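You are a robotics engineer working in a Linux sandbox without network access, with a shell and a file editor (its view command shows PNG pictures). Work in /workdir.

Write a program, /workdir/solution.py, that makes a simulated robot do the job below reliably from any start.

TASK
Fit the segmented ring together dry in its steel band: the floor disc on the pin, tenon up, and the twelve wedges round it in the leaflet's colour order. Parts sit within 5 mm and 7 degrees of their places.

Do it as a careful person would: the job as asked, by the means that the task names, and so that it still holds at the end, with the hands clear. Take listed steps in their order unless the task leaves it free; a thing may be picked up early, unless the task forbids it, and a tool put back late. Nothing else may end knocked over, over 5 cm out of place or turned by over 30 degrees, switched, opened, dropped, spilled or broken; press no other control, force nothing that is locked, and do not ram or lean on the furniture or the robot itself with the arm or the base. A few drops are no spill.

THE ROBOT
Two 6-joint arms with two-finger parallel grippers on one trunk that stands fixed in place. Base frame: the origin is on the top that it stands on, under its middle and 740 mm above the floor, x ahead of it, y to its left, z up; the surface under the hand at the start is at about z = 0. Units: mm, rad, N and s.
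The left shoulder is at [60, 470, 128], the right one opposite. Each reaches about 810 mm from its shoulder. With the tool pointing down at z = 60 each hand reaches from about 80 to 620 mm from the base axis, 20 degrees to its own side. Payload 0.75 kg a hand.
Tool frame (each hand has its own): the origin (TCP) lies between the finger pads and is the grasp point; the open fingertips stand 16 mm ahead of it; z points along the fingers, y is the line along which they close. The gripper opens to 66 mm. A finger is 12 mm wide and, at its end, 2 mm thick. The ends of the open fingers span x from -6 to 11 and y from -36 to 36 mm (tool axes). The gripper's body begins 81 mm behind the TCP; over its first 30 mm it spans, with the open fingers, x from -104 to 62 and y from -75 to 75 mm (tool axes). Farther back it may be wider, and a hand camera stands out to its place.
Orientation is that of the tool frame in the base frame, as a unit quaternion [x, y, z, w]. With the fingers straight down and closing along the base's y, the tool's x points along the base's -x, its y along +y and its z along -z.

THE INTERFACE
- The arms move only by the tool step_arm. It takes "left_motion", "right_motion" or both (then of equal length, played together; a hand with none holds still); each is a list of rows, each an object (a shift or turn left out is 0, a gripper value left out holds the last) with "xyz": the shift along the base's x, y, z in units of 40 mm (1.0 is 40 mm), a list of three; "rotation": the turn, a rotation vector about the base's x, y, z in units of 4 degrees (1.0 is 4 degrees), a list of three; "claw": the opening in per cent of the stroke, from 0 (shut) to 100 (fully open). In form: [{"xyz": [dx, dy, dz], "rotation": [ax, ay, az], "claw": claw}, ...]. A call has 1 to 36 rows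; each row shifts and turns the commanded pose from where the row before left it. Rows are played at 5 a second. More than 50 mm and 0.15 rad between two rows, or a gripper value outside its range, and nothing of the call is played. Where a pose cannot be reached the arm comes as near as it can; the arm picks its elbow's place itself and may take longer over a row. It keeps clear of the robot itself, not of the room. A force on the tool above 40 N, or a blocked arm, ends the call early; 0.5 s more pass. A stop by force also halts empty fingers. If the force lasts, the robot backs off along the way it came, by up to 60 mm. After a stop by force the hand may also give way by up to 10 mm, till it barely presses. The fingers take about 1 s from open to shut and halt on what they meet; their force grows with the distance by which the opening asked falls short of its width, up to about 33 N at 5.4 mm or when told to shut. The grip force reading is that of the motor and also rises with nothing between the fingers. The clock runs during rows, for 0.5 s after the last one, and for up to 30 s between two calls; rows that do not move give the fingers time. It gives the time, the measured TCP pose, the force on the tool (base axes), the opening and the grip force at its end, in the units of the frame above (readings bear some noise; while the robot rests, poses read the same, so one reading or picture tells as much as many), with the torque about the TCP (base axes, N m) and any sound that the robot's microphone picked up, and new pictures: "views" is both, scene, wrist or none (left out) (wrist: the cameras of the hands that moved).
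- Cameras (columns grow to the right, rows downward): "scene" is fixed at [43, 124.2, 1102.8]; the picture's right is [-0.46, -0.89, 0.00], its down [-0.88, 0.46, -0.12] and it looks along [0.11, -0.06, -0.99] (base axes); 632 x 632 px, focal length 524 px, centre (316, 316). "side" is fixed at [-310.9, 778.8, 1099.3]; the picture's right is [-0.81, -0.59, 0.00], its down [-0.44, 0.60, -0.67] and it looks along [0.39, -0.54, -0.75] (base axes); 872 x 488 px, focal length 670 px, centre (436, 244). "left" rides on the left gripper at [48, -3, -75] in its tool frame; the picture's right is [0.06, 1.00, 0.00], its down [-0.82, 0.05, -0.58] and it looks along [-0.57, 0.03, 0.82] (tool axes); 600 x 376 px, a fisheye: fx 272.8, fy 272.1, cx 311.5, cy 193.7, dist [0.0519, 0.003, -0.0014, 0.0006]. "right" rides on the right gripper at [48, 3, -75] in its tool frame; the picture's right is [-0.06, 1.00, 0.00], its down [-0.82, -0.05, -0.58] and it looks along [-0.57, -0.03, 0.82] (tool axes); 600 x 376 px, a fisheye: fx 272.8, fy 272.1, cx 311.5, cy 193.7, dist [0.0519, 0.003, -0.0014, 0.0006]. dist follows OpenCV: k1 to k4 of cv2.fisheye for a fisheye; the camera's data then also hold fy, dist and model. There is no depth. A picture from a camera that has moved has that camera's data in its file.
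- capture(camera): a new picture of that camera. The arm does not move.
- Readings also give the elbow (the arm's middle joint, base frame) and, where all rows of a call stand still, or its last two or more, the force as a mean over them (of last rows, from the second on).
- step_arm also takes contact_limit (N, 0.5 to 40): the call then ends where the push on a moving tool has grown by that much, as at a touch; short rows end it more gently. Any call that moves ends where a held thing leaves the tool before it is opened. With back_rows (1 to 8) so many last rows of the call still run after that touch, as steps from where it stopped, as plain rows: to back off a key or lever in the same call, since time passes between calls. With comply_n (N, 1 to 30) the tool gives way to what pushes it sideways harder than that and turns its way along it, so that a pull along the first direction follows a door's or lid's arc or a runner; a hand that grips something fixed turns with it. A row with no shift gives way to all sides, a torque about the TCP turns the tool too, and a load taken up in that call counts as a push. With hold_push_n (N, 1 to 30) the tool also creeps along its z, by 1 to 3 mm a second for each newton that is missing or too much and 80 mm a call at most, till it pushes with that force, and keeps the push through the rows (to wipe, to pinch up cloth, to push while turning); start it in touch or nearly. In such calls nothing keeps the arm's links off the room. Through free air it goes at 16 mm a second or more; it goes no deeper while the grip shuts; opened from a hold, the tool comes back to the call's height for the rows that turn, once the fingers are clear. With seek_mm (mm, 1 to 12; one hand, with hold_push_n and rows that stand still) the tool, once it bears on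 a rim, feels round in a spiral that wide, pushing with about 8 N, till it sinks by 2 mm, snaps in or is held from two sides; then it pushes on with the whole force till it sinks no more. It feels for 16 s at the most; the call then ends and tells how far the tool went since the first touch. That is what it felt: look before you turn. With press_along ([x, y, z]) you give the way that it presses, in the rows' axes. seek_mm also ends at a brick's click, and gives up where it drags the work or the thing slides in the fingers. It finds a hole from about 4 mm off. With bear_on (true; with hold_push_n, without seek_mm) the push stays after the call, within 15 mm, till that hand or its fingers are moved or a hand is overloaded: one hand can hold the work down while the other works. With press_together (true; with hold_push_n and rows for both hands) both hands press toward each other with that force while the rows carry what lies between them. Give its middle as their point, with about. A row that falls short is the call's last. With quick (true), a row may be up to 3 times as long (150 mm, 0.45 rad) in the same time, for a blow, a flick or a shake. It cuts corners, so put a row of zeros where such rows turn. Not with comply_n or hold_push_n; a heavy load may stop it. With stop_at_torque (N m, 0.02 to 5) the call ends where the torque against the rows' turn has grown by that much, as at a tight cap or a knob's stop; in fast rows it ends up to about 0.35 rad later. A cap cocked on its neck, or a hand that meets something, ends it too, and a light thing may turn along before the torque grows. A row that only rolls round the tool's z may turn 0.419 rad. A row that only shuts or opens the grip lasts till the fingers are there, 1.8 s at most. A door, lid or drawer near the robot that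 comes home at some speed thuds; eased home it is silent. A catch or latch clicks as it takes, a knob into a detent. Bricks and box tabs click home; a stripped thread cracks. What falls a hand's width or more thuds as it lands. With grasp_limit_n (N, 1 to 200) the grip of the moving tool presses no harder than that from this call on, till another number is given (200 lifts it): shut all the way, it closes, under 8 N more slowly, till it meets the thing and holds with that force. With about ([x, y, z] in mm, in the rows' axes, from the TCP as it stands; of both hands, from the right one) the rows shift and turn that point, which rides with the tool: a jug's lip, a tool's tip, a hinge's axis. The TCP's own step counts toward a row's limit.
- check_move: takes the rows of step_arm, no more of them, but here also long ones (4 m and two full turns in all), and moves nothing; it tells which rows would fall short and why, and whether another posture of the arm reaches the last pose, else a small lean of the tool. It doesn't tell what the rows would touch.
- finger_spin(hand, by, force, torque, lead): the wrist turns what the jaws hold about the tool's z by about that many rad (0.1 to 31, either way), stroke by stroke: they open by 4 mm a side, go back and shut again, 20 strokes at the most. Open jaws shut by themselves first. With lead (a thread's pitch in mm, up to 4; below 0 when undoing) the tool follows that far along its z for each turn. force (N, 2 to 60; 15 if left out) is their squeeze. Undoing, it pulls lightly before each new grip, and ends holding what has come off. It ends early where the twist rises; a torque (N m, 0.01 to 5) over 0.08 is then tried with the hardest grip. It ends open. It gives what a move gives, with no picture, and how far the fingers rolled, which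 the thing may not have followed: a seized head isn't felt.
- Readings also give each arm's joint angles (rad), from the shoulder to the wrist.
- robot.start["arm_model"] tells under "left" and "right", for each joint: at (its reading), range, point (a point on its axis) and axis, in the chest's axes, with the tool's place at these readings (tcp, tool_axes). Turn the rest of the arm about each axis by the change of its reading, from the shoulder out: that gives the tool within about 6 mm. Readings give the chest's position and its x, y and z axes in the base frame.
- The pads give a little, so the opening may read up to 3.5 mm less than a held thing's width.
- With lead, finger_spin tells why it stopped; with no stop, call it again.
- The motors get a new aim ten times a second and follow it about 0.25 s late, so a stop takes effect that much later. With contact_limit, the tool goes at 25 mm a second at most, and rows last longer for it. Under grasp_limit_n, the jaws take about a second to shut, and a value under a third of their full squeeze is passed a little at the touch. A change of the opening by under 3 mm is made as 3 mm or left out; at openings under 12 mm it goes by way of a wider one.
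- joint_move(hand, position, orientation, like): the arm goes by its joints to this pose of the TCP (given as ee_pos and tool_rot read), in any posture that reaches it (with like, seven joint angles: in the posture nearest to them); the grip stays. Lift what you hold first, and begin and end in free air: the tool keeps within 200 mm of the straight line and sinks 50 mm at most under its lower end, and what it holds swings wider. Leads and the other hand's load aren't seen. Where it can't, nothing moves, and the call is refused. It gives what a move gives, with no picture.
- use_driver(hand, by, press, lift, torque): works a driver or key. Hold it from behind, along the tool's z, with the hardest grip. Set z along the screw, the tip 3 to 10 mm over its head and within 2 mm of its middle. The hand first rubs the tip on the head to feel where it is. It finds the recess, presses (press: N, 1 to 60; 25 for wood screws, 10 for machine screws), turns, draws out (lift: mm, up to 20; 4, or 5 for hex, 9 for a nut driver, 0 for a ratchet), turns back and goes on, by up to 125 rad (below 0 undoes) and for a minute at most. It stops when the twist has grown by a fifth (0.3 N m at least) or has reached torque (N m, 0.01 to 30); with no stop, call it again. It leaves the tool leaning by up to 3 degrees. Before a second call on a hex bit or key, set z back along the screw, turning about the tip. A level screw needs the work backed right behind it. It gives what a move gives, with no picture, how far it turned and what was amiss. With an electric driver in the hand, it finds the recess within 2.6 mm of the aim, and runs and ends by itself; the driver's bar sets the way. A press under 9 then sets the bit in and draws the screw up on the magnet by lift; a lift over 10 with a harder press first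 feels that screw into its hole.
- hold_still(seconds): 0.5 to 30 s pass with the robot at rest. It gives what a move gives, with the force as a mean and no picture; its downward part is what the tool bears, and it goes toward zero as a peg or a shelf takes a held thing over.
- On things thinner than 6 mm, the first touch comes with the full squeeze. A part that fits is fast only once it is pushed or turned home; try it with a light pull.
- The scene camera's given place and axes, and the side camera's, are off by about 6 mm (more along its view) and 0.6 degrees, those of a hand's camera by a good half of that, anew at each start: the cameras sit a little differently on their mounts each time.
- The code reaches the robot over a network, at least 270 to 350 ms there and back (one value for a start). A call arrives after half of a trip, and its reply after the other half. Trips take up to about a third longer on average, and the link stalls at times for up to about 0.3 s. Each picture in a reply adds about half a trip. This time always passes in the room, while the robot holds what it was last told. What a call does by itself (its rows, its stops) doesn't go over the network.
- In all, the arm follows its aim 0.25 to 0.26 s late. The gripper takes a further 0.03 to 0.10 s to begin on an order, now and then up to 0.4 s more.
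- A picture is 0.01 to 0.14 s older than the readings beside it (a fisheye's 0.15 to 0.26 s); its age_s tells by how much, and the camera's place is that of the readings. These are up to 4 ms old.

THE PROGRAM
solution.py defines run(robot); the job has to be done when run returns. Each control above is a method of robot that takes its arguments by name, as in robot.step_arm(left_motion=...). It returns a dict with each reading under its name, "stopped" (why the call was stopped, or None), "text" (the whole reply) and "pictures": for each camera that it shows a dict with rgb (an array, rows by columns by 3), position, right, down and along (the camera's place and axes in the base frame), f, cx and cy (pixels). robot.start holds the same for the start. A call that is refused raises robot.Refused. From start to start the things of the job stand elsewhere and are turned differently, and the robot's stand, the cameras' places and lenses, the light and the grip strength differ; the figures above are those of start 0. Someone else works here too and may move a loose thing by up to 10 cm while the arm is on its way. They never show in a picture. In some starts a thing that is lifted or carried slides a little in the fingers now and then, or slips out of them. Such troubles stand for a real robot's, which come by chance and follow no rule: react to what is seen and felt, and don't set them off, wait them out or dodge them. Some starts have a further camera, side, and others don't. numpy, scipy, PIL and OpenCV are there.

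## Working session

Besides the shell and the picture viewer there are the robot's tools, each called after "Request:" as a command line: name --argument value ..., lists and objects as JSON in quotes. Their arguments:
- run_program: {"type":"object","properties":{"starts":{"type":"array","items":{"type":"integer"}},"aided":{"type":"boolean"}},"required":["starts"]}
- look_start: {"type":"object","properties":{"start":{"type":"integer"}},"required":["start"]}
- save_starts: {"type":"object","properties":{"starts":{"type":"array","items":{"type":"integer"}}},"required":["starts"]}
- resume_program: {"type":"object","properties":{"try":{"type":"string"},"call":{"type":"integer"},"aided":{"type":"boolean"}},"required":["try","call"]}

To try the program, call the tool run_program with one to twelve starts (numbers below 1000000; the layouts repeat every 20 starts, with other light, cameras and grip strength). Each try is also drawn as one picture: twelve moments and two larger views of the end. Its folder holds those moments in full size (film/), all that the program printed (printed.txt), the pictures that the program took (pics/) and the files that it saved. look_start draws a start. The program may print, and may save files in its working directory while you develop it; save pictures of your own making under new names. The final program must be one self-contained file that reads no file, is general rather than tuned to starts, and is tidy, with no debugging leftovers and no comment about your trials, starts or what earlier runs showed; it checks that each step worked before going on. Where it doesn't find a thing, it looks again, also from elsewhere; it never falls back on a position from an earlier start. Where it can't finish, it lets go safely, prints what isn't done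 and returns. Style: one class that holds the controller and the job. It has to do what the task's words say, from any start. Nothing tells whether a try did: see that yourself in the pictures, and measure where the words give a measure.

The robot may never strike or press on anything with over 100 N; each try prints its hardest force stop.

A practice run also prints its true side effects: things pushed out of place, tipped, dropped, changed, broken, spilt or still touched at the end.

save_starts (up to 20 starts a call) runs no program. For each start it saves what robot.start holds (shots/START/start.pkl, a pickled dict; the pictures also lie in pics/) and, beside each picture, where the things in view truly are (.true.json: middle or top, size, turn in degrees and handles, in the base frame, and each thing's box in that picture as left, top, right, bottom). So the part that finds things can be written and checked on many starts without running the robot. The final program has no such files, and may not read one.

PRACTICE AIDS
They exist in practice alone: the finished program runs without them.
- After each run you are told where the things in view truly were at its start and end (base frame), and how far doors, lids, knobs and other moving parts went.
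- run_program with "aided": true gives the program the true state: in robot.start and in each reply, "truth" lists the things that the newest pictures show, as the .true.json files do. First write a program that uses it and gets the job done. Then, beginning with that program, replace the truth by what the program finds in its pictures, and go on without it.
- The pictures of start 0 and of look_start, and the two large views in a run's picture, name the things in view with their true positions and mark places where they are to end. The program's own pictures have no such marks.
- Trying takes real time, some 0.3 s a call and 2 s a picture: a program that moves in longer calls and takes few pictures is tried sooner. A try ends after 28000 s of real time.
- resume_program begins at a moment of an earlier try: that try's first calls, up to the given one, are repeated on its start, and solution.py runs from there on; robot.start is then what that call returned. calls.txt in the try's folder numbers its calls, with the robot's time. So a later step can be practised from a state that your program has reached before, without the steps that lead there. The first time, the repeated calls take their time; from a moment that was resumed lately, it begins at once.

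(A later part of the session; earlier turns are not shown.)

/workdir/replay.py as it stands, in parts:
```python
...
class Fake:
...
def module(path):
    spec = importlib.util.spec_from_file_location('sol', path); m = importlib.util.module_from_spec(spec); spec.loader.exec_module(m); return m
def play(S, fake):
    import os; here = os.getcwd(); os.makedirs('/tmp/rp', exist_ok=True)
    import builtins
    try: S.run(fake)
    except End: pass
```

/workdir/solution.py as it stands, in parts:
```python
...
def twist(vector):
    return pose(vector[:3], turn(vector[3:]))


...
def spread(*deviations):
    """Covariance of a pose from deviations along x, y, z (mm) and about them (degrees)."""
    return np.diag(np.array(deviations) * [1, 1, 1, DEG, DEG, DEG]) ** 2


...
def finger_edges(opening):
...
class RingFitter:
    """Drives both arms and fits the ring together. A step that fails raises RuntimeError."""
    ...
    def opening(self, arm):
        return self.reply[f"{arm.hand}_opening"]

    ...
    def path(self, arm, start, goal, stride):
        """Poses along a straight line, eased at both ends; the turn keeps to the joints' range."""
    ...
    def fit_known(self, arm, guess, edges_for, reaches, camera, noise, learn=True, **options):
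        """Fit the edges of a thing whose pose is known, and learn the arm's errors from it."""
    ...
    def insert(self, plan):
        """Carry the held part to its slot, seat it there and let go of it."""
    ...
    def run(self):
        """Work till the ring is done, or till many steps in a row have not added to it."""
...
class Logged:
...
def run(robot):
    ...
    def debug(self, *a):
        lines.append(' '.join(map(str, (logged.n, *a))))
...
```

```bash
cd /workdir && python3 ins.py runs/023_start61 237 239 241 && sed -n 1,42p runs/023_start61/debug.txt | cut -c1-220; sed -n 155,182p runs/023_start61/debug.txt | cut -c1-200
```

```text
6 fingers 70 0.97 [-0.1 -1.  -4.1]
7 fingers 70 0.97 [ 0.  -1.1 -4.2]
9  jig 295 0.98 [-0.6 -4.   2.5 -1.   2.5 -1.1]
9 turn 0.0
9  jig 295 0.98 [-0.6 -4.   2.5 -1.   2.5 -1.1]
10  jig 245 0.94 [-0.9  0.6  0.4  0.   0.   0.1]
10 turn None
10  jig 245 0.94 [-0.9  0.6  0.4  0.   0.   0.1]
11  jig 270 0.98 [-1.   0.2  0.   0.2 -0.1  0.1]
11 turn None
11  jig 270 0.98 [-1.   0.2  0.   0.2 -0.1  0.1]
12  jig 244 0.91 [0.  1.  0.  0.1 0.2 0.2]
12 turn None
12  jig 242 0.91 [0.  1.  0.  0.1 0.2 0.2]
13  jig 267 0.92 [ 0.2 -0.1  0.   0.  -0.1  0. ]
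13 turn 0.0
13  jig 268 0.93 [ 0.2 -0.1  0.   0.  -0.1  0. ]
14  jig 240 0.93 [ 0.2 -0.6 -0.3 -0.  -0.  -0. ]
14 turn 0.0
14  jig 240 0.93 [ 0.2 -0.6 -0.3 -0.  -0.  -0. ]
15  jig 237 0.92 [ 0.2 -0.1  0.2 -0.   0.   0. ]
15 turn 0.0
15  jig 236 0.92 [ 0.2 -0.1  0.2 -0.   0.   0. ]
15 errors 7 [-15.   -5.2  -1.1] [-0.  -0.2  0.   0.8  0.2  0.1 -0.8 -2.5 -0.1] [ 0.1 -1.3 -4.3]
18 fingers 37 0.51 [-0.1  4.8  3.2]
19 fingers 4 0.06 [-0.1  4.8  3.2]
21  jig 264 0.92 [-1.9  0.3  4.6  0.   1.9  0.2]
21 turn 0.0
21  jig 260 0.91 [-1.9  0.2  4.7 -0.   1.9  0.2]
22  jig 20 1.0 [-2.2 -4.3  1.9 -0.8  0.1 -0.5]
22  jig 21 1.0 [-2.3 -4.3  1.9 -0.8  0.1 -0.5]
24  jig 320 0.86 [-2.   1.  -0.7 -0.   0.  -0.2]
24 turn 0.0
24  jig 320 0.86 [-2.   1.  -0.7  0.   0.  -0.2]
26  jig 118 0.98 [ 3.8 -5.3  3.7 -0.9 -1.   0.1]
26 turn 0.0
26  jig 118 0.98 [ 3.8 -5.2  3.7 -0.9 -1.   0.1]
27  jig 284 0.8 [2.2 0.7 0.1 0.1 0.1 0.3]
27 turn 0.0
27  jig 283 0.8 [2.2 0.7 0.1 0.1 0.1 0.3]
27 errors 4 [-15.5  -8.3  -2.7] [-0.3 -0.2  0.   0.1  0.2  0.4 -1.3 -0.6  0.2] [-0.1  4.6  3.9]
30 survey [('d', 536.0, 130.0, 0.9), ('p', 452.0, -319.0, 0.78), ('p', 476.0, -34.0, 0.78), ('w', 157.0, -216.0, 0.76), ('w', 171.0, -115.0, 0.76), ('w', 270.0, 195.0, 0.74), ('m', 349.0, 42.0, 0.73), ('m', 208.0, 120.0,
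131 PLAN 2 2 left -1 -32 () [211.6 119.6  28.7] [ 384.6 -109.8   46.5]
135  again maple 88 1.0 [209.3 116.8  10.6]
135 seen maple [209.3 116.8  10.6] 4.3 1 45.8 0.2992272258854925
136  near 24 88 1.0 [ 0.5  0.5 -0.6  0.2  0.2  0. ]
137  near 0 85 0.97 [-0.2  0.2  0.2  0.1 -0.2 -0.2]
140 gripped 28.9
140  held 31 0.44 [ 0.  -0.4  0.6  0.1  0.  -0. ]
140  held 73 0.94 [ 1.4  0.5  1.2  0.1  0.3 -0. ]
142  held 56 0.86 [ 0.   0.7  0.3  0.2 -0.1 -0.2]
142  jig 96 0.65 [-1.5  1.7 -2.   0.3  0.2  0. ]
142   review disc 72 0.92 [-0.  -0.4  0.   0.   0.2  0. ]
142   review 0 0 0.0 [ 0.1  1.4  0.1  0.  -0.   1.2]
142   review 1 0 0.0 [ 0.4  1.2  0.1 -0.  -0.   1.2]
143  held 47 0.81 [-0.  -0.   0.1  0.   0.1 -0.1]
143  jig 103 0.64 [-1.1  0.8 -0.6 -0.1  0.1 -0.2]
143 miss 61.0 [ 0.3  0.4 -2.6  0.5 -0.3 -0.2] [2.0, -4.7, -1.9]
144  held 53 0.84 [-0.1 -0.6 -0.4 -0.3  0.  -0.1]
144  jig 52 0.51 [-1.   0.9 -0.9  0.1  0.2 -0. ]
144 miss 43.0 [ 0.2 -0.2 -2.6 -0.   0.1 -0. ] [-5.2, 11.3, -0.9]
145  held 57 0.84 [ 0.  -0.3 -0.1 -0.1  0.  -0.1]
145  jig 45 0.54 [-0.8  0.5 -1.   0.   0.2 -0. ]
145 miss 30.0 [-0.3 -0.8 -0.2 -0.5 -0.  -0.1] [1.0, -3.1, 8.0]
148  jig 143 0.75 [-0.9  0.2 -0.8 -0.1  0.   0.1]
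148 SEAT 2 56 0.97 [-0.6  0.4  0.3 -0.1 -0.   0.8]
148   review disc 56 0.89 [-0.8  0.9  0.1 -0.2  0.1  0. ]
148   review 0 25 1.0 [ 0.2  0.5  0.1  0.1 -0.   1. ]
148   review 1 53 0.98 [-0.   0.4  0.3 -0.1 -0.   0.7]
148   review 2 56 0.97 [-0.6  0.5  0.4 -0.1 -0.   0.8]
```

View /workdir/tmp/a.png

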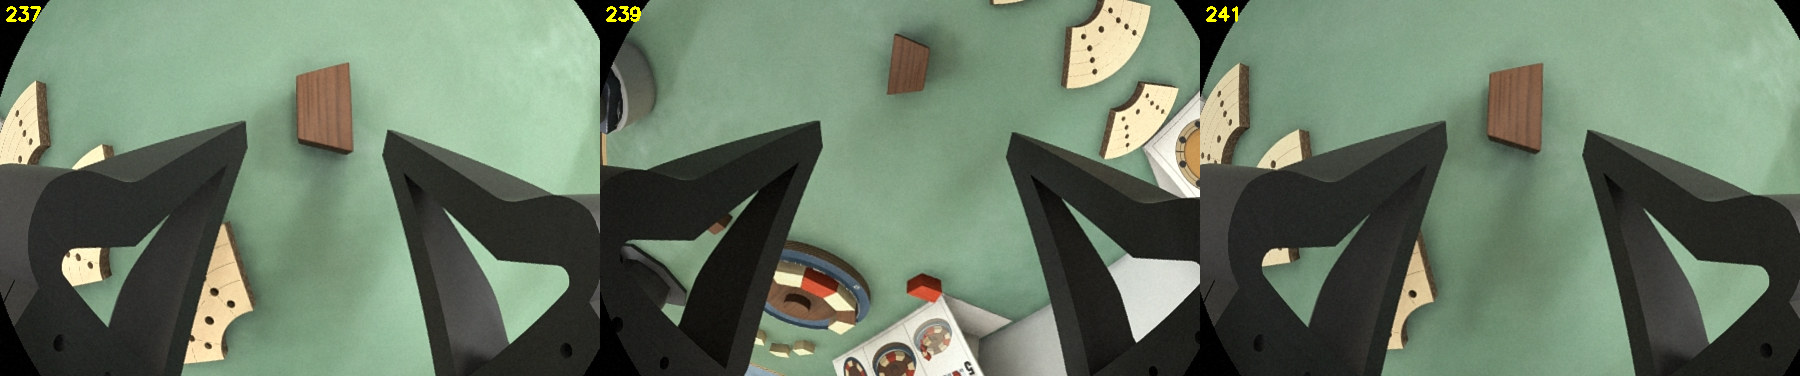

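```bash
cd /workdir && python3 ins.py runs/023_start61 6 18 19 && grep -h "fingers" runs/02[0-3]_*/debug.txt | awk '{print $3, $4}' | sort -n | uniq -c | head -50; grep -H "fingers" runs/0*/debug.txt | awk '$4<0.8' | head -30; cat replay.py; cat tmp/r3.py
```

```text
      3 cannot make
      4 the fingers
      1 the padauk
      2 4 0.06
      2 37 0.51
      1 40 0.56
      1 42 0.58
      1 44 0.61
      1 47 0.65
      1 49 0.68
      1 50 0.69
      1 51 0.71
      2 53 0.74
      1 54 0.75
      1 55 0.76
      4 56 0.78
      1 57 0.79
      2 58 0.81
      4 59 0.82
      6 60 0.83
      4 61 0.85
      5 62 0.86
      4 63 0.88
      5 64 0.89
      4 65 0.9
      5 66 0.92
      8 67 0.93
     12 68 0.94
     15 69 0.96
     26 70 0.97
     23 71 0.99
      9 72 1.0
runs/010_start4/debug.txt:20 fingers 55 0.76 [ 1.6  1.7 -1.9]
runs/010_start4/debug.txt:21 fingers 41 0.57 [ 1.5  1.7 -2. ]
runs/011_start0/debug.txt:21 fingers 42 0.58 [ 2.4  1.5 -3.4]
runs/011_start0/debug.txt:22 fingers 24 0.33 [ 2.4  1.5 -3.4]
runs/011_start1/debug.txt:18 fingers 54 0.75 [ 1.9  3.8 -4.3]
runs/011_start1/debug.txt:19 fingers 43 0.6 [ 1.9  3.8 -4.3]
runs/011_start2/debug.txt:22 fingers 53 0.74 [ 4.7 -1.3  4.8]
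runs/011_start3/debug.txt:21 fingers 32 0.44 [0. 0. 0.]
runs/011_start3/debug.txt:22 fingers 19 0.26 [0. 0. 0.]
runs/011_start5/debug.txt:20 fingers 31 0.43 [0. 0. 0.]
runs/011_start5/debug.txt:21 fingers 27 0.38 [0. 0. 0.]
runs/011_start6/debug.txt:20 fingers 39 0.54 [ 5.5  2.2 -1.1]
runs/011_start6/debug.txt:21 fingers 29 0.4 [ 5.5  2.2 -1.1]
runs/012_start13/debug.txt:20 fingers 56 0.78 [-0.6 -0.4  7.5]
runs/012_start6/debug.txt:20 fingers 39 0.54 [ 5.5  2.2 -1.1]
runs/012_start6/debug.txt:21 fingers 31 0.43 [ 5.5  2.2 -1.1]
runs/012_start7/debug.txt:20 fingers 47 0.65 [-1.7 -0.3  9.7]
runs/012_start9/debug.txt:20 fingers 48 0.67 [ 0.5  3.2 -0. ]
runs/014_start15/debug.txt:7 fingers 56 0.78 [0.6 0.3 5.3]
runs/014_start16/debug.txt:19 fingers 48 0.67 [-1.2 -4.4 -0.3]
runs/014_start16/debug.txt:20 fingers 45 0.62 [-1.3 -4.4 -0.4]
runs/014_start17/debug.txt:21 fingers 0 0.0 [0. 0. 0.]
runs/014_start17/debug.txt:22 fingers 0 0.0 [0. 0. 0.]
runs/014_start18/debug.txt:21 fingers 21 0.29 [0. 0. 0.]
runs/014_start18/debug.txt:22 fingers 8 0.11 [0. 0. 0.]
runs/014_start19/debug.txt:21 fingers 55 0.76 [3.3 0.7 1. ]
runs/014_start9/debug.txt:20 fingers 54 0.75 [ 0.5  3.2 -0. ]
runs/018_start121/debug.txt:19 fingers 36 0.5 [0. 0. 0.]
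runs/018_start121/debug.txt:20 fingers 37 0.51 [ 0.5  4.4 -1.8]
runs/018_start140/debug.txt:21 fingers 52 0.72 [-1.9  4.7  4.6]
"""Replay a logged run through the code that made it (or another), with hooks."""
import sys, importlib.util, cv2, numpy as np, copy
from ins import load
class End(BaseException): pass
class Fake:
    class Refused(Exception): pass
    def __init__(self, run, stop=10**9):
        self.start, self.log = load(run); self.n = 0; self.stop = stop
    def __getattr__(self, name):
        def call(**kw):
            if self.n >= min(self.stop, len(self.log)): raise End
            what, _, r = self.log[self.n]; self.n += 1
            if what != name: print('DIVERGED at', self.n, what, name); raise End
            r = dict(r)
            if r.get('pictures'):
                r['pictures'] = {c: {**p, 'rgb': cv2.imread(p['file'])[:, :, ::-1].copy()} for c, p in r['pictures'].items()}
            return r
        return call
def module(path):
    spec = importlib.util.spec_from_file_location('sol', path); m = importlib.util.module_from_spec(spec); spec.loader.exec_module(m); return m
def play(S, fake):
    import os; here = os.getcwd(); os.makedirs('/tmp/rp', exist_ok=True)
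    import builtins
    try: S.run(fake)
    except End: pass
import sys,glob,pickle; sys.path.insert(0,'.')
from replay import *
from multiprocessing import Pool
np.set_printoptions(precision=1,suppress=True,linewidth=220)
def one(run):
    """Feed the logged calibration pictures to the new code."""
    O=module(run+'/solution.py'); F=Fake(run,60); shots=[]; keep={}
    lj=O.RingFitter.learn_from_jig
    def hook(self,arm,first):
        if first and arm.hand not in keep: keep[arm.hand]=copy.deepcopy(arm)
        shots.append((arm.hand,arm.angles.copy(),copy.copy(arm.view))); keep['job']=self
        return lj(self,arm,first)
    O.RingFitter.learn_from_jig=hook
    def stop(self,slot): raise End
    O.RingFitter.fill=stop
    play(O,F)
    S=module('solution.py'); lines=[]
    S.RingFitter.debug=lambda self,*a: lines.append(a)
    class R: start=F.start
    J=S.RingFitter(R); J.jig=keep['job'].jig; s=run[5:]
    for hand in ('right','left'):
        arm=keep[hand]; known=0; s+=' | '+hand[0]
        for h,ang,v in shots:
            if h!=hand: continue
            arm.angles=ang; arm.view=v; v.pose=J.camera(arm,arm.errors); del lines[:]
            ok=J.learn_from_jig(arm,not known); known+=ok
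            t=[l[1] for l in lines if l[0]=='turn']; after=S.find_turn(arm.view,arm.jig,15) if ok else None
            s+=' '+('X' if not ok else '')+(f'{t[0]:+.1f}' if t and t[0] is not None else '-')+('' if not after else f'>{after/S.DEG:+.1f}')
        old=[a for a in keep['job'].arms if a.hand==hand][0]
        s+=f' d={np.abs((arm.errors-old.errors)[3:12]).max()/S.DEG:.1f}'
    return s
if __name__=='__main__':
    cv2.setNumThreads(1)
    with Pool(2) as p: print('\n'.join(p.map(one,sorted(glob.glob('runs/01[89]*')+glob.glob('runs/020*')))))
```

View /workdir/tmp/a.png

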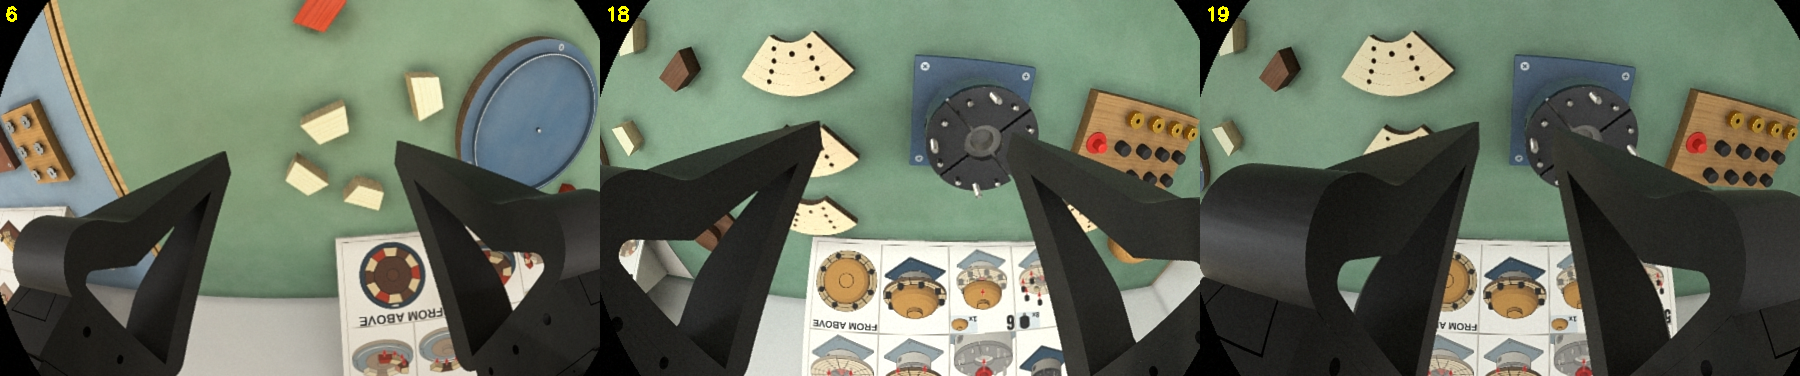

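```bash
cd /workdir && cat src/b_vis.py
```

```text
# ---------------------------------------------------------------- pictures

def camera_pose(picture):
    axes = np.array([picture["right"], picture["down"], picture["along"]]).T
    return pose(picture["position"], Rotation.from_matrix(axes).as_matrix())


def grown(mask, radius):
    return cv2.dilate(mask, cv2.getStructuringElement(cv2.MORPH_ELLIPSE, (2 * radius + 1,) * 2))


def mat_colour(rgb):
    """The colour of the table's mat, which under any light is the greenest thing in sight."""
    lit = rgb[::3, ::3][rgb[::3, ::3, 1] > 30]
    green = np.log(lit + 8) @ [-1, 2, -1]
    return np.median(lit[green > np.percentile(green, 92) - 0.1], 0)


def make_view(picture, balls=()):
    """A picture with its colours evened out by the mat's, and the robot masked out."""
    raw = picture["rgb"].astype(np.float32)
    rgb = raw * (MAT / mat_colour(cv2.GaussianBlur(raw, (0, 0), 0.8)))
    logs = np.log((cv2.GaussianBlur(rgb, (0, 0), 0.8) + 8) / (MAT + 8))
    tint = np.dstack([logs[..., 0] - logs[..., 1], logs[..., 2] - logs[..., 1], logs[..., 1]])
    glare = (np.clip((raw[..., 0] - 215) / 20, 0, 1) * np.clip((0.13 - tint[..., 1]) / 0.05, 0, 1)
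             * (tint[..., 0] < TINTS["maple"][0]))[..., None]
    tint[..., :2] += glare * (np.float32(TINTS["maple"]) - tint[..., :2])
    view = Record(rgb=rgb, tint=tint, pose=camera_pose(picture),
                  focal=np.array([picture["f"], picture.get("fy", picture["f"])]),
                  centre=np.array([picture["cx"], picture["cy"]]),
                  fisheye=picture["dist"] if picture.get("model") == "fisheye" else None)
    red, blue, level = np.moveaxis(tint, 2, 0)
    grey = (np.abs(red - 0.19) < 0.13) & (np.abs(blue - 0.15) < 0.13) & (level < -0.6)
    black = (red < 0.3) & (blue < 0.3) & (level < -1)
    dark = cv2.morphologyEx((grey | black).astype(np.uint8), cv2.MORPH_OPEN, np.ones((5, 5)))
    for ball in balls:
        middle = apply(inv(view.pose), ball[:3])
        if middle[2] > 2 * ball[3]:
            cv2.circle(dark, project(view, middle).astype(int).tolist(),
                       int(ball[3] * view.focal[0] / middle[2]), 1, -1)
    view.dark = dark.astype(np.float32)
    view.free = 1 - grown(view.dark, 3)
    return view


def fisheye_gain(view, angle):
    k1, k2, k3, k4 = view.fisheye
    square = angle * angle
    return 1 + square * (k1 + square * (k2 + square * (k3 + square * k4)))


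def project(view, points):
    """Pixels of points that are given in the camera's frame."""
    if view.fisheye is None:
        return points[..., :2] / np.maximum(points[..., 2:], 1e-3) * view.focal + view.centre
    angle = np.arctan2(norm(points[..., :2], axis=-1, keepdims=True), points[..., 2:])
    return unit(points[..., :2]) * angle * fisheye_gain(view, angle) * view.focal + view.centre


def drop_to(view, pixels, height):
    """Where the rays through these pixels meet the level plane at that height."""
    plane = (pixels - view.centre) / view.focal
    radius = norm(plane, axis=-1, keepdims=True)
    angle = np.arctan(radius)
    if view.fisheye is not None:
        for _ in range(8):
            angle = radius / fisheye_gain(view, angle)
    rays = np.concatenate([unit(plane) * np.sin(angle), np.cos(angle)], -1) @ view.pose[:3, :3].T
    eye = view.pose[:3, 3]
    return eye + rays * (height - eye[2]) / np.minimum(rays[..., 2:], -1e-3)


def sample(image, pixels):
    pixels = np.clip(pixels, -9, 9999).astype(np.float32)
    return cv2.remap(image, pixels[..., 0], pixels[..., 1], cv2.INTER_LINEAR)


def likeness(tint):
    """For each known colour, how likely it is at each pixel."""
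    distances = np.array([(tint[..., 0] - a) ** 2 + (tint[..., 1] - b) ** 2
                          for a, b in TINTS.values()])
    odds = np.exp((distances.min(0) - distances) / 0.02)
    return dict(zip(TINTS, odds / odds.sum(0)))


def plan_view(view, middle, half, step, height):
    """The colours on a level square, indexed by x then y, and which of it is in sight."""
    offsets = np.arange(-half, half + step / 2, step)
    x, y = np.meshgrid(middle[0] + offsets, middle[1] + offsets, indexing="ij")
    points = np.dstack([x, y, np.full_like(x, height)])
    pixels = project(view, apply(inv(view.pose), points))
    tint = sample(view.tint, pixels)
    seen = sample(1 - view.dark, pixels) > 0.9
    return Record(points=points, tint=tint, seen=seen, like=likeness(tint))


# ---------------------------------------------------------------- fitting edges

def search_across(view, pixels, normals, reach, look):
    """How far along each normal the picture shows an edge of that look, and how clearly.

    Also how much a miss should count: an outline against its own colour may well not show.
    """
    kind, colour = look
    steps = np.arange(-reach - 4, reach + 4.01, 0.5)
    path = pixels[:, None] + steps[None, :, None] * normals[:, None]
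    side = np.stack([-normals[:, 1], normals[:, 0]], 1)[:, None]
    rgb = sum(sample(view.rgb, path + shift * side) for shift in (-1, 0, 1)) / 3

    def at(values, shift):
        return values[:, 8 + shift:values.shape[1] - 8 + shift]

    free = sample(view.free, path) > 0.99
    usable = at(free, -3) & at(free, 0) & at(free, 3)
    rise = at(rgb, 2) + at(rgb, 1) - at(rgb, -1) - at(rgb, -2)
    brightness = at(rgb, 0).mean(2) + 30
    expected = np.ones(len(pixels))
    if kind == "finger":
        dark = sample(view.dark, path)
        strength, usable = rise.mean(2), at(dark, -7) * (1 - at(dark, 5))
        score = np.clip(strength / 60, 0, 1)
    else:
        like = likeness(sample(view.tint, path))
        if kind == "ridge":
            white = rgb.min(2)
            strength = sum(at(white, shift) for shift in range(-2, 3)) / 5
            score = (at(white, 0) - np.maximum(at(white, 7), at(white, -7))) / 40
            score *= at(like["grey"] + like["plate"], 0)
        elif kind == "crease":
            strength = -rise.mean(2)
            score = 4 * strength / brightness * at(like[colour], -5) * at(like[colour], 4)
        else:
            strength = norm(rise, axis=2)
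            contrast = strength / brightness
            inner, outer = at(like[colour], -6), at(like[colour], 6)
            score = (np.minimum(2.5 * contrast, 1 + 0.1 * contrast) * (inner - outer)
                     + np.clip(contrast - 0.25, 0, 0.4) * inner * outer)
            expected -= 0.7 * like[colour].min(1)
    peak = (strength >= np.roll(strength, 1, 1)) & (strength > np.roll(strength, -1, 1))
    peak[:, [0, -1]] = False
    steps = steps[8:-8]
    score = np.clip(score, 0, 1.5) * peak * usable * np.exp(-0.5 * (steps / reach) ** 2)
    best, rows = np.clip(score.argmax(1), 1, len(steps) - 2), np.arange(len(pixels))
    before, top, after = (strength[rows, best + shift] for shift in (-1, 0, 1))
    fine = np.clip((before - after) / np.minimum(before - 2 * top + after, -1e-6), -2, 2)
    clarity = np.minimum(score[rows, best], 1)
    return steps[best] + fine / 4, clarity * (clarity > 0.2), expected


def match_edges(view, in_camera, edges, reach):
    """Rows of a model point, its pixel as found, the edge's normal there and two weights."""
    rows = [np.zeros((0, 9))]
    size = np.array(view.rgb.shape[1::-1])
    for look in sorted({edge.look for edge in edges}, key=str):
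        points, tangents, outward = (
            np.vstack([getattr(edge, name) for edge in edges if edge.look == look])
            for name in ("points", "tangents", "outward"))
        pixels = project(view, apply(in_camera, points))
        along = project(view, apply(in_camera, points + tangents / 2)) - pixels
        out = project(view, apply(in_camera, points + outward / 2)) - pixels
        normals = unit(along[:, ::-1] * [1, -1])
        normals *= np.where((out * normals).sum(1) < 0, -1, 1)[:, None]
        keep = ((pixels > 3) & (pixels < size - 4)).all(1)
        if look[0] != "finger" and keep.any():
            keep &= sample(view.free, pixels[None])[0] > 0.99
        if keep.any():
            pixels, normals = pixels[keep], normals[keep]
            shifts, *weights = search_across(view, pixels, normals, reach, look)
            rows.append(np.column_stack(
                [points[keep], pixels + shifts[:, None] * normals, normals, *weights]))
    return np.vstack(rows)


def in_sight(edges, placed, eye, others):
    """The stretches of the edges that the other solids leave in sight.

    A crease whose lower face is hidden shows as an outline.
    """
    for edge in edges:
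        points, (kind, colour) = apply(placed, edge.points), edge.look
        shows = ~hidden(eye, points, others, 0.7)
        if kind == "crease":
            covered = hidden(eye, points - 7 * Z, others, 0.7)
            outline = Record(**{**vars(edge), "look": ("outline", colour)})
            yield moved_edge(outline, np.eye(4), shows & covered)
            shows &= ~covered
        yield moved_edge(edge, np.eye(4), shows)


def fit_edges(view, guess, edges_for, covariance, reaches, others=(), start=None):
    """Refine a thing's pose till its edges lie on those of the picture.

    edges_for(eye) gives the edges in the thing's frame; `others` are solids that may hide
    them. The search begins at the pose `start`, if one is given. The result tells how many
    points agree, and which share of those in sight that is.
    """
    to_camera, prior = inv(view.pose) @ guess, inv(covariance)
    change, eye = np.zeros(6) if start is None else untwist(inv(guess) @ start), view.pose[:3, 3]
    for reach in reaches:
        placed = guess @ twist(change)
        edges = list(in_sight(edges_for(apply(inv(placed), eye)), placed, eye, others))
        rows = match_edges(view, to_camera @ twist(change), edges, reach)

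        def misses(trial):
            pixels = project(view, apply(to_camera @ twist(trial), rows[:, :3]))
            return ((pixels - rows[:, 3:5]) * rows[:, 5:7]).sum(1)

        for narrowing in (2, 3, 4, 5):
            miss, slopes = misses(change), jacobian(misses, change, [1e-2] * 3 + [1e-4] * 3)
            scale = max(reach / narrowing, 0.7)
            weights = rows[:, 7] / (1 + (miss / scale) ** 2) ** 2 / (1.5 * scale) ** 2
            information = slopes.T @ (slopes * weights[:, None]) + prior
            change -= np.linalg.solve(information, slopes.T @ (weights * miss) + prior @ change)
    agree = (np.abs(misses(change)) < 1.2) & (rows[:, 7] > 0)
    expected = max(np.maximum(agree, rows[:, 8]).sum(), 1)
    return Record(pose=guess @ twist(change), change=change, covariance=inv(information),
                  count=agree.sum(), share=agree.sum() / expected)


# ---------------------------------------------------------------- finding things

def find_plate(view):
    """The middle of the jig's blue plate, or None."""
    plan = plan_view(view, (330, 0), 440, 4, FLOOR)
    blue = np.where(plan.seen, plan.like["plate"], 0.5).astype(np.float32)
    radii = np.hypot(*np.mgrid[-140:141:4, -140:141:4])
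    inside, round_it = radii < PLATE_RADIUS - 4, (radii > PLATE_RADIUS + 4) & (radii < 140)
    kernel = inside / inside.sum() - round_it / round_it.sum()
    scores = cv2.filter2D(blue, -1, kernel.astype(np.float32))
    best = np.unravel_index(scores.argmax(), scores.shape)
    return plan.points[best][:2] if scores[best] > 0.4 else None


def fit_plate(view, middle, others=()):
    """Where a fixed camera's picture has the foot of the plate that stands about there."""
    guess = level_pose(*middle, 0)
    doubt = carried(spread(8, 8, 12, 0.6, 0.6, 0.6), inv(guess) @ view.pose)
    fit = fit_edges(view, guess, lambda eye: jig_edges()[:2], doubt, (12, 8, 5, 3, 2), others)
    return fit.pose[:3, 3]


def find_turn(view, jig, most):
    """How far the jig's screws are turned from that pose, by `most` degrees at most, or None."""
    points = directions(720) * (SCREW_CIRCLE + np.arange(4))[:, None, None] + Z * FLOOR
    pixels = project(view, apply(inv(view.pose) @ jig, points))
    red = np.log(sample(view.rgb, pixels)[..., 0].mean(0) + 8)
    red[sample(view.free, pixels).min(0) < 0.99] = np.nan
    spot = sum(np.roll(red, shift) for shift in range(-4, 5)) / 9
    shine = np.nan_to_num(spot - np.maximum(np.roll(spot, 9), np.roll(spot, -9))).clip(0)
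    halves = np.arange(-2 * most, 2 * most)
    scores = sum(shine[round(2 * angle / DEG) + halves] for angle in SCREW_ANGLES)
    return halves[scores.argmax()] / 2 * DEG if scores.max() > 0.28 else None


def find_backdrop(view, middle):
    """For each y, the x at which the leaflet or the wall rises from the table; None if unseen."""
    plan = plan_view(view, (middle[0] + PLATE_RADIUS + 700, 0), 700, 5, 0)
    pale = (plan.like["grey"] > 0.6) & (plan.tint[..., 2] > -0.5) & plan.seen
    pale = cv2.morphologyEx(pale.astype(np.uint8), cv2.MORPH_CLOSE, np.ones((3, 3)))
    pale = cv2.morphologyEx(pale, cv2.MORPH_OPEN, np.ones((1, 13)))
    # Paper that runs behind an arm is taken to go on there.
    for _ in range(25):
        pale = cv2.dilate(pale, np.ones((1, 3))) & (pale | ~plan.seen)
    front, across = plan.points[pale.argmax(0), 0, 0], plan.points[0, :, 1]
    found = pale.any(0) & (np.abs(across) < 600)
    if found.sum() < 40:
        return None
    wall = np.percentile(front[found], 15) + LEAFLET_DEPTH
    return Record(across=across, front=np.where(found, np.minimum(front, wall), wall), wall=wall)


def cover(tint, colour):
    """How much of each pixel a wood covers, where its edge blurs into the mat or the plate."""
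    share = tint[..., 0] / (0.9 * TINTS[colour][0])
    not_blue = np.clip(2 - tint[..., 1] / 0.08, 0, 1)
    return np.clip(np.minimum(share, 3.9 - 2 * share), 0, 1) * not_blue


def shadow(eye, points, middle, step, size):
    """The patch that a convex set of points hides on the level plane through `middle`."""
    flat = eye + (points - eye) * (middle[2] - eye[2]) / (points[:, 2:] - eye[2])
    cells = ((flat - middle)[:, [1, 0]] / step + size / 2) * 4 - 0.5
    patch = np.zeros((4 * size, 4 * size), np.float32)
    cv2.fillConvexPoly(patch, cv2.convexHull(np.round(cells).astype(np.int32)), 1)
    return cv2.resize(patch, (size, size), interpolation=cv2.INTER_AREA)


def match_shape(view, kind, middle, posture, slack):
    """The best pose of a part near `middle` by its patch of colour, with a score up to 1."""
    disc = kind == "disc"
    step, half = (2.5, 95) if disc else (1.25, 45)
    middle = np.array([middle[0], middle[1], posture[2, 3]])
    plan = plan_view(view, middle, half + step * np.ceil(slack / step), step, middle[2])
    colour, on_wood = "walnut" if disc else kind, middle[2] > FLOOR + HEIGHT / 3
    wood = np.where(plan.seen, plan.like[colour] if on_wood else cover(plan.tint, colour), 0.45)
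    size, points = int(round(2 * half / step)) + 1, hull(kind)
    best = Record(score=-1.0)
    for yaw in [0] if disc else np.arange(0, 360, 8) * DEG:
        placed = level_pose(middle[0], middle[1], 0, yaw) @ posture
        inside = shadow(view.pose[:3, 3], apply(placed, points), middle, step, size)
        round_it = grown(inside, 5) - inside
        kernel = inside / inside.sum() - round_it / round_it.sum()
        scores = cv2.matchTemplate(wood.astype(np.float32), kernel, cv2.TM_CCORR)
        row, column = np.unravel_index(scores.argmax(), scores.shape)
        if scores[row, column] > best.score:
            window = np.s_[row:row + size, column:column + size]
            placed[:2, 3] += plan.points[window][size // 2, size // 2, :2] - middle[:2]
            best = Record(score=scores[row, column], pose=placed, window=window, inside=inside,
                          round_it=round_it)
    seen = plan.seen[best.window]
    bare = (plan.like["table"] + plan.like["plate"])[best.window]
    best.seen = np.average(seen, weights=best.inside)
    best.bare = np.average(bare, weights=best.round_it * seen + 1e-9)
    return best


def colour_blobs(view, colour, height, known):
    """The middles and areas, on a level plane, of the picture's patches of one wood.

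    `known` lists (kind, pose) of parts whose patches are to be left out.
    """
    mask = ((likeness(view.tint)[colour] > 0.5) & (view.dark == 0)).astype(np.uint8)
    for kind, placed in known:
        corners = apply(inv(view.pose) @ placed, hull(kind) + 4 * unit(hull(kind)))
        if kind.replace("disc", "walnut") == colour and corners[:, 2].min() > 0:
            cv2.fillConvexPoly(mask, cv2.convexHull(project(view, corners).astype(np.int32)), 0)
    mask = cv2.morphologyEx(mask, cv2.MORPH_OPEN, np.ones((4, 4), np.uint8))
    for contour in cv2.findContours(mask, cv2.RETR_LIST, cv2.CHAIN_APPROX_NONE)[0]:
        outline = drop_to(view, contour[:, 0].astype(float), height)[:, :2]
        moments = cv2.moments(outline.astype(np.float32))
        if moments["m00"] > 250:
            yield np.array([moments["m10"], moments["m01"]]) / moments["m00"], moments["m00"]
```

```bash
cd /workdir && cat > tmp/s1.py <<'E'
import glob,re,numpy as np
rows=[]
for f in sorted(glob.glob('runs/01[89]*/debug.txt')+glob.glob('runs/02*/debug.txt')):
    zs=[]
    for l in open(f):
        m=re.match(r'\d+ seen (\w+) \[(.*?)\]',l)
        if m and m[1]!='disc':
            z=float(m[2].split()[2])
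            if z<20: zs.append(z-12)
    sh=[float(l.split()[3]) for l in open(f) if re.match(r'\d+ fingers',l)]
    rows.append((f.split('/')[1],min(zs),max(zs),min(sh)))
rows.sort(key=lambda r:r[1])
for r in rows[:14]: print(r)
print(len(rows)); rows.sort(key=lambda r:-r[2])
for r in rows[:6]: print(r)
E
python3 tmp/s1.py
cat > tmp/r4.py <<'E'
import sys,glob,pickle; sys.path.insert(0,'.')
from replay import *
from multiprocessing import Pool
np.set_printoptions(precision=1,suppress=True,linewidth=250)
def one(run):
    O=module(run+'/solution.py'); F=Fake(run,60); shots=[]; keep={}
    lj=O.RingFitter.learn_from_jig
    def hook(self,arm,first):
        shots.append((arm.hand,self.opening(arm),copy.copy(arm.view))); keep['job']=self
        return lj(self,arm,first)
    O.RingFitter.learn_from_jig=hook
    def stop(self,slot): raise End
    O.RingFitter.fill=stop
    play(O,F)
    S=module('solution.py'); S.RingFitter.debug=lambda self,*a: None
    class R: start=F.start
    out=[]
    for hand in ('right','left'):
        old=[a for a in keep['job'].arms if a.hand==hand][0]
        s=run[5:]+' '+hand[0]+f' {old.errors[12:15]}'
        for h,op,v in shots[:]:
            if h!=hand: continue
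            J=S.RingFitter(R); arm=[a for a in J.arms if a.hand==hand][0]; arm.view=v
            fit=J.fit_known(arm,np.eye(4),lambda eye:S.finger_edges(op),(30,20,12,8,5,3),lambda e:arm.mount@S.twist(e[12:]),S.spread(.2,.2,.2,.05,.05,.05))
            s+=f' |{fit.share:.2f} {np.abs(arm.errors[12:15]-old.errors[12:15]).max():.1f}'
        out.append(s)
    return '\n'.join(out)
if __name__=='__main__':
    cv2.setNumThreads(1)
    with Pool(2) as p: print('\n'.join(p.map(one,sorted(glob.glob('runs/021*')+glob.glob('runs/023*')+glob.glob('runs/018_start1[24][10]')))))
E
time python3 tmp/r4.py 2>&1 | grep -v Setback
```

```text
('020_start56', -3.3000000000000007, 0.6999999999999993, 0.75)
('022_start61', -3.3000000000000007, 0.8000000000000007, 0.06)
('022_start68', -3.0999999999999996, 0.5999999999999996, 0.92)
('023_start74', -2.6999999999999993, 2.5999999999999996, 0.78)
('021_start54', -2.5999999999999996, 0.6999999999999993, 0.71)
('020_start47', -2.5, 2.9000000000000004, 0.82)
('021_start53', -2.5, 1.5999999999999996, 0.56)
('021_start62', -2.5, 0.8000000000000007, 0.78)
('018_start103', -2.4000000000000004, 0.0, 0.94)
('020_start42', -2.4000000000000004, 0.5, 0.61)
('019_start25', -2.3000000000000007, 0.1999999999999993, 0.86)
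('019_start41', -2.0999999999999996, 0.6999999999999993, 0.57)
('021_start52', -2.0999999999999996, 0.09999999999999964, 0.9)
('018_start109', -2.0, 0.6999999999999993, 0.9)
62
('023_start67', -1.8000000000000007, 3.4000000000000004, 0.88)
('023_start73', -1.6999999999999993, 3.4000000000000004, 0.69)
('020_start47', -2.5, 2.9000000000000004, 0.82)
('022_start67', -1.6999999999999993, 2.6999999999999993, 0.89)
('023_start74', -2.6999999999999993, 2.5999999999999996, 0.78)
('023_start61', -1.5999999999999996, 2.1999999999999993, 0.06)
018_start121 r [ 3.3 -1.6 -4.5] |1.00 0.4 |0.99 0.5 |0.97 0.4 |0.99 0.4 |1.00 0.5 |0.99 0.5 |0.99 0.5
018_start121 l [ 0.2  3.4 -1.7] |0.79 0.7 |0.92 0.7 |0.93 0.7 |0.97 0.6 |0.83 0.8
018_start140 r [2.7 1.1 6.3] |0.90 0.5 |1.00 0.5 |1.00 0.4 |0.93 0.4 |0.96 0.5 |0.96 0.5 |0.97 0.4
018_start140 l [-1.7  5.   4.6] |0.92 0.2 |1.00 0.1 |0.90 0.1 |0.93 0.1 |0.99 0.2 |0.97 0.1 |0.96 0.1
018_start141 r [ 0.6  3.6 -0.6] |0.94 0.7 |0.99 0.8 |0.93 0.8 |0.94 0.8 |1.00 0.8 |0.97 0.8 |0.99 0.8
018_start141 l [ 1.9  0.2 -0.4] |0.83 1.0 |0.96 0.9 |0.94 0.9 |0.99 0.9 |0.74 1.0
021_start43 r [-1.1  1.9  3.7] |0.94 0.4 |0.89 0.3 |1.00 0.4 |0.99 0.4 |1.00 0.4 |0.92 0.4 |0.96 0.4
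021_start43 l [ 2.2  1.4 -2.9] |0.93 0.5 |0.97 0.5 |1.00 0.4 |0.97 0.4 |0.97 0.4 |0.97 0.4 |0.96 0.4
021_start44 r [0.8 2.9 0.4] |0.90 0.3 |1.00 0.4 |0.99 0.4 |0.96 0.3 |0.89 0.3 |0.90 0.3 |0.93 0.3
021_start44 l [ 0.4  0.6 -2.6] |0.89 0.5 |1.00 0.5 |1.00 0.5 |0.97 0.4 |0.99 0.5 |0.99 0.4 |1.00 0.4
021_start51 r [-1.1  0.2  1.5] |0.97 0.6 |0.97 0.6 |0.97 0.5 |0.96 0.5 |0.97 0.6 |0.96 0.6 |0.96 0.6
021_start51 l [-2.1  2.2 -2.8] |1.00 0.3 |1.00 0.3 |0.99 0.3 |0.97 0.3 |1.00 0.4 |0.97 0.4 |0.97 0.3
021_start52 r [ 0.6 -0.  -2.6] |0.92 0.2 |0.97 0.2 |0.97 0.2 |0.94 0.2 |0.99 0.2 |0.90 0.2 |0.96 0.2
021_start52 l [ 0.6 -3.   0.9] |0.96 0.3 |0.99 0.3 |1.00 0.2 |0.89 0.2 |1.00 0.3 |0.99 0.3 |0.96 0.3
021_start53 r [ 2.2  2.3 -1.2] |1.00 0.3 |0.99 0.3 |0.86 0.3 |0.90 0.3 |0.97 0.3 |0.90 0.3 |0.99 0.3
021_start53 l [-4.  -0.  -1.4] |0.94 0.3 |0.99 0.3 |0.92 0.3 |0.94 0.3 |0.99 0.3 |0.99 0.3 |0.94 0.3
021_start54 r [ 2.5  1.9 -2.3] |0.94 0.1 |0.99 0.2 |0.96 0.2 |0.96 0.2 |0.99 0.1 |0.97 0.1 |0.94 0.1
021_start54 l [1.3 1.6 5.2] |0.97 0.4 |1.00 0.4 |0.93 0.4 |0.96 0.4 |0.97 0.4 |0.97 0.4 |1.00 0.4
021_start55 r [ 1.4 -1.2 -1.4] |0.99 0.5 |0.99 0.5 |0.97 0.5 |0.90 0.5 |0.96 0.5 |1.00 0.5 |1.00 0.5
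021_start55 l [-1.8 -1.   1.7] |1.00 0.4 |1.00 0.4 |0.97 0.4 |0.96 0.4 |0.99 0.4 |0.96 0.4 |1.00 0.4
021_start57 r [ 2.1  2.  -0.8] |0.97 0.2 |0.99 0.2 |0.96 0.2 |0.97 0.2 |0.97 0.2 |0.96 0.2 |0.97 0.2
021_start57 l [ 0.1 -2.8 -3.9] |0.97 0.4 |0.99 0.5 |0.93 0.5 |0.97 0.4 |0.99 0.5 |0.97 0.4 |1.00 0.5
021_start58 r [1.2 1.8 6.1] |0.92 0.4 |1.00 0.4 |0.85 0.4 |0.97 0.4 |1.00 0.4 |0.94 0.4 |0.97 0.4
021_start58 l [-1.4  2.  -1.3] |0.94 0.3 |1.00 0.3 |0.94 0.3 |0.94 0.2 |0.99 0.3 |0.97 0.3 |0.99 0.2
021_start59 r [-0.5 -0.8 -5.6] |1.00 0.3 |0.93 0.2 |0.94 0.2 |1.00 0.2 |0.97 0.2 |0.93 0.2 |0.99 0.2
021_start59 l [ 2.7  2.  -3.6] |0.96 0.6 |0.99 0.6 |0.99 0.5 |0.97 0.5 |1.00 0.6 |0.97 0.6 |0.99 0.6
021_start60 r [ 2.  -4.4 -1.9] |0.99 0.1 |0.94 0.1 |0.99 0.1 |0.99 0.1 |0.94 0.2 |0.94 0.1 |0.97 0.2
021_start60 l [-0.1 -0.6  3.8] |0.99 0.3 |0.99 0.3 |0.96 0.3 |0.96 0.3 |0.99 0.3 |0.97 0.3 |0.97 0.3
021_start62 r [-0.8 -2.8 -1.6] |0.99 0.3 |1.00 0.3 |1.00 0.4 |0.94 0.3 |0.97 0.3 |0.99 0.3 |1.00 0.3
021_start62 l [ 4.  -2.1 -4.6] |0.97 0.3 |0.99 0.3 |1.00 0.4 |0.94 0.4 |0.99 0.3 |0.99 0.3 |1.00 0.3
023_start61 r [ 0.1 -1.3 -4.3] |0.97 0.3 |1.00 0.3 |0.99 0.3 |0.99 0.3 |0.99 0.3 |1.00 0.3 |0.99 0.3
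023_start61 l [-0.1  4.6  3.9] |0.74 4.4 |0.96 4.5 |0.89 4.4 |0.99 4.4 |0.74 4.4
023_start65 r [-5.1  0.8 -0.6] |0.97 0.4 |1.00 0.5 |0.94 0.5 |0.97 0.5 |0.97 0.5 |0.86 0.5 |0.83 0.5
023_start65 l [1.8 1.1 3.4] |0.99 0.5 |0.96 0.5 |0.97 0.5 |0.96 0.4 |0.96 0.5 |0.99 0.4 |0.94 0.5
023_start67 r [ 0.1 -1.7 -4.1] |0.99 0.3 |0.97 0.3 |1.00 0.3 |0.99 0.3 |0.99 0.3 |0.99 0.3 |0.99 0.3
023_start67 l [ 2.7  3.9 -2.3] |1.00 0.3 |0.99 0.4 |1.00 0.3 |0.94 0.3 |1.00 0.4 |0.99 0.3 |0.96 0.3
023_start70 r [-1.7 -2.   3.3] |0.96 0.8 |0.97 0.8 |0.97 0.8 |0.96 0.8 |1.00 0.8 |0.94 0.8 |0.99 0.8
023_start70 l [1.  1.4 2.7] |1.00 0.4 |0.99 0.4 |0.99 0.4 |0.94 0.4 |0.99 0.4 |0.99 0.4 |0.97 0.4
023_start71 r [-1.9  2.2 -6.3] |0.97 0.4 |0.99 0.4 |0.90 0.3 |0.96 0.4 |1.00 0.4 |0.93 0.3 |1.00 0.4
023_start71 l [-4.7  1.9  6. ] |1.00 0.5 |1.00 0.5 |1.00 0.5 |0.99 0.5 |1.00 0.5 |0.99 0.5 |0.97 0.4
023_start72 r [-2.2 -0.2  4.6] |0.90 0.3 |0.97 0.3 |0.97 0.2 |0.96 0.2 |1.00 0.2 |0.92 0.2 |0.93 0.2
023_start72 l [-0.   1.2 -1.9] |0.96 0.1 |0.97 0.2 |1.00 0.2 |0.85 0.2 |0.97 0.1 |0.97 0.2 |0.94 0.2
023_start73 r [ 0.2 -3.1 -2. ] |0.92 0.4 |0.99 0.4 |0.94 0.4 |0.93 0.4 |0.97 0.4 |0.93 0.4 |0.96 0.4
023_start73 l [-2.2 -0.1 -0.7] |1.00 0.3 |0.99 0.3 |0.94 0.3 |0.93 0.3 |0.99 0.3 |0.97 0.4 |0.96 0.3
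023_start74 r [ 5.8 -0.4  4. ] |0.92 0.2 |0.99 0.2 |0.96 0.3 |0.94 0.2 |1.00 0.2 |0.97 0.2 |0.94 0.2
023_start74 l [0.2 2.5 1.3] |0.99 0.4 |0.96 0.5 |0.92 0.5 |0.94 0.4 |0.97 0.5 |0.99 0.5 |0.96 0.5
real	0m46.607s
user	1m14.869s
sys	0m2.469s
```

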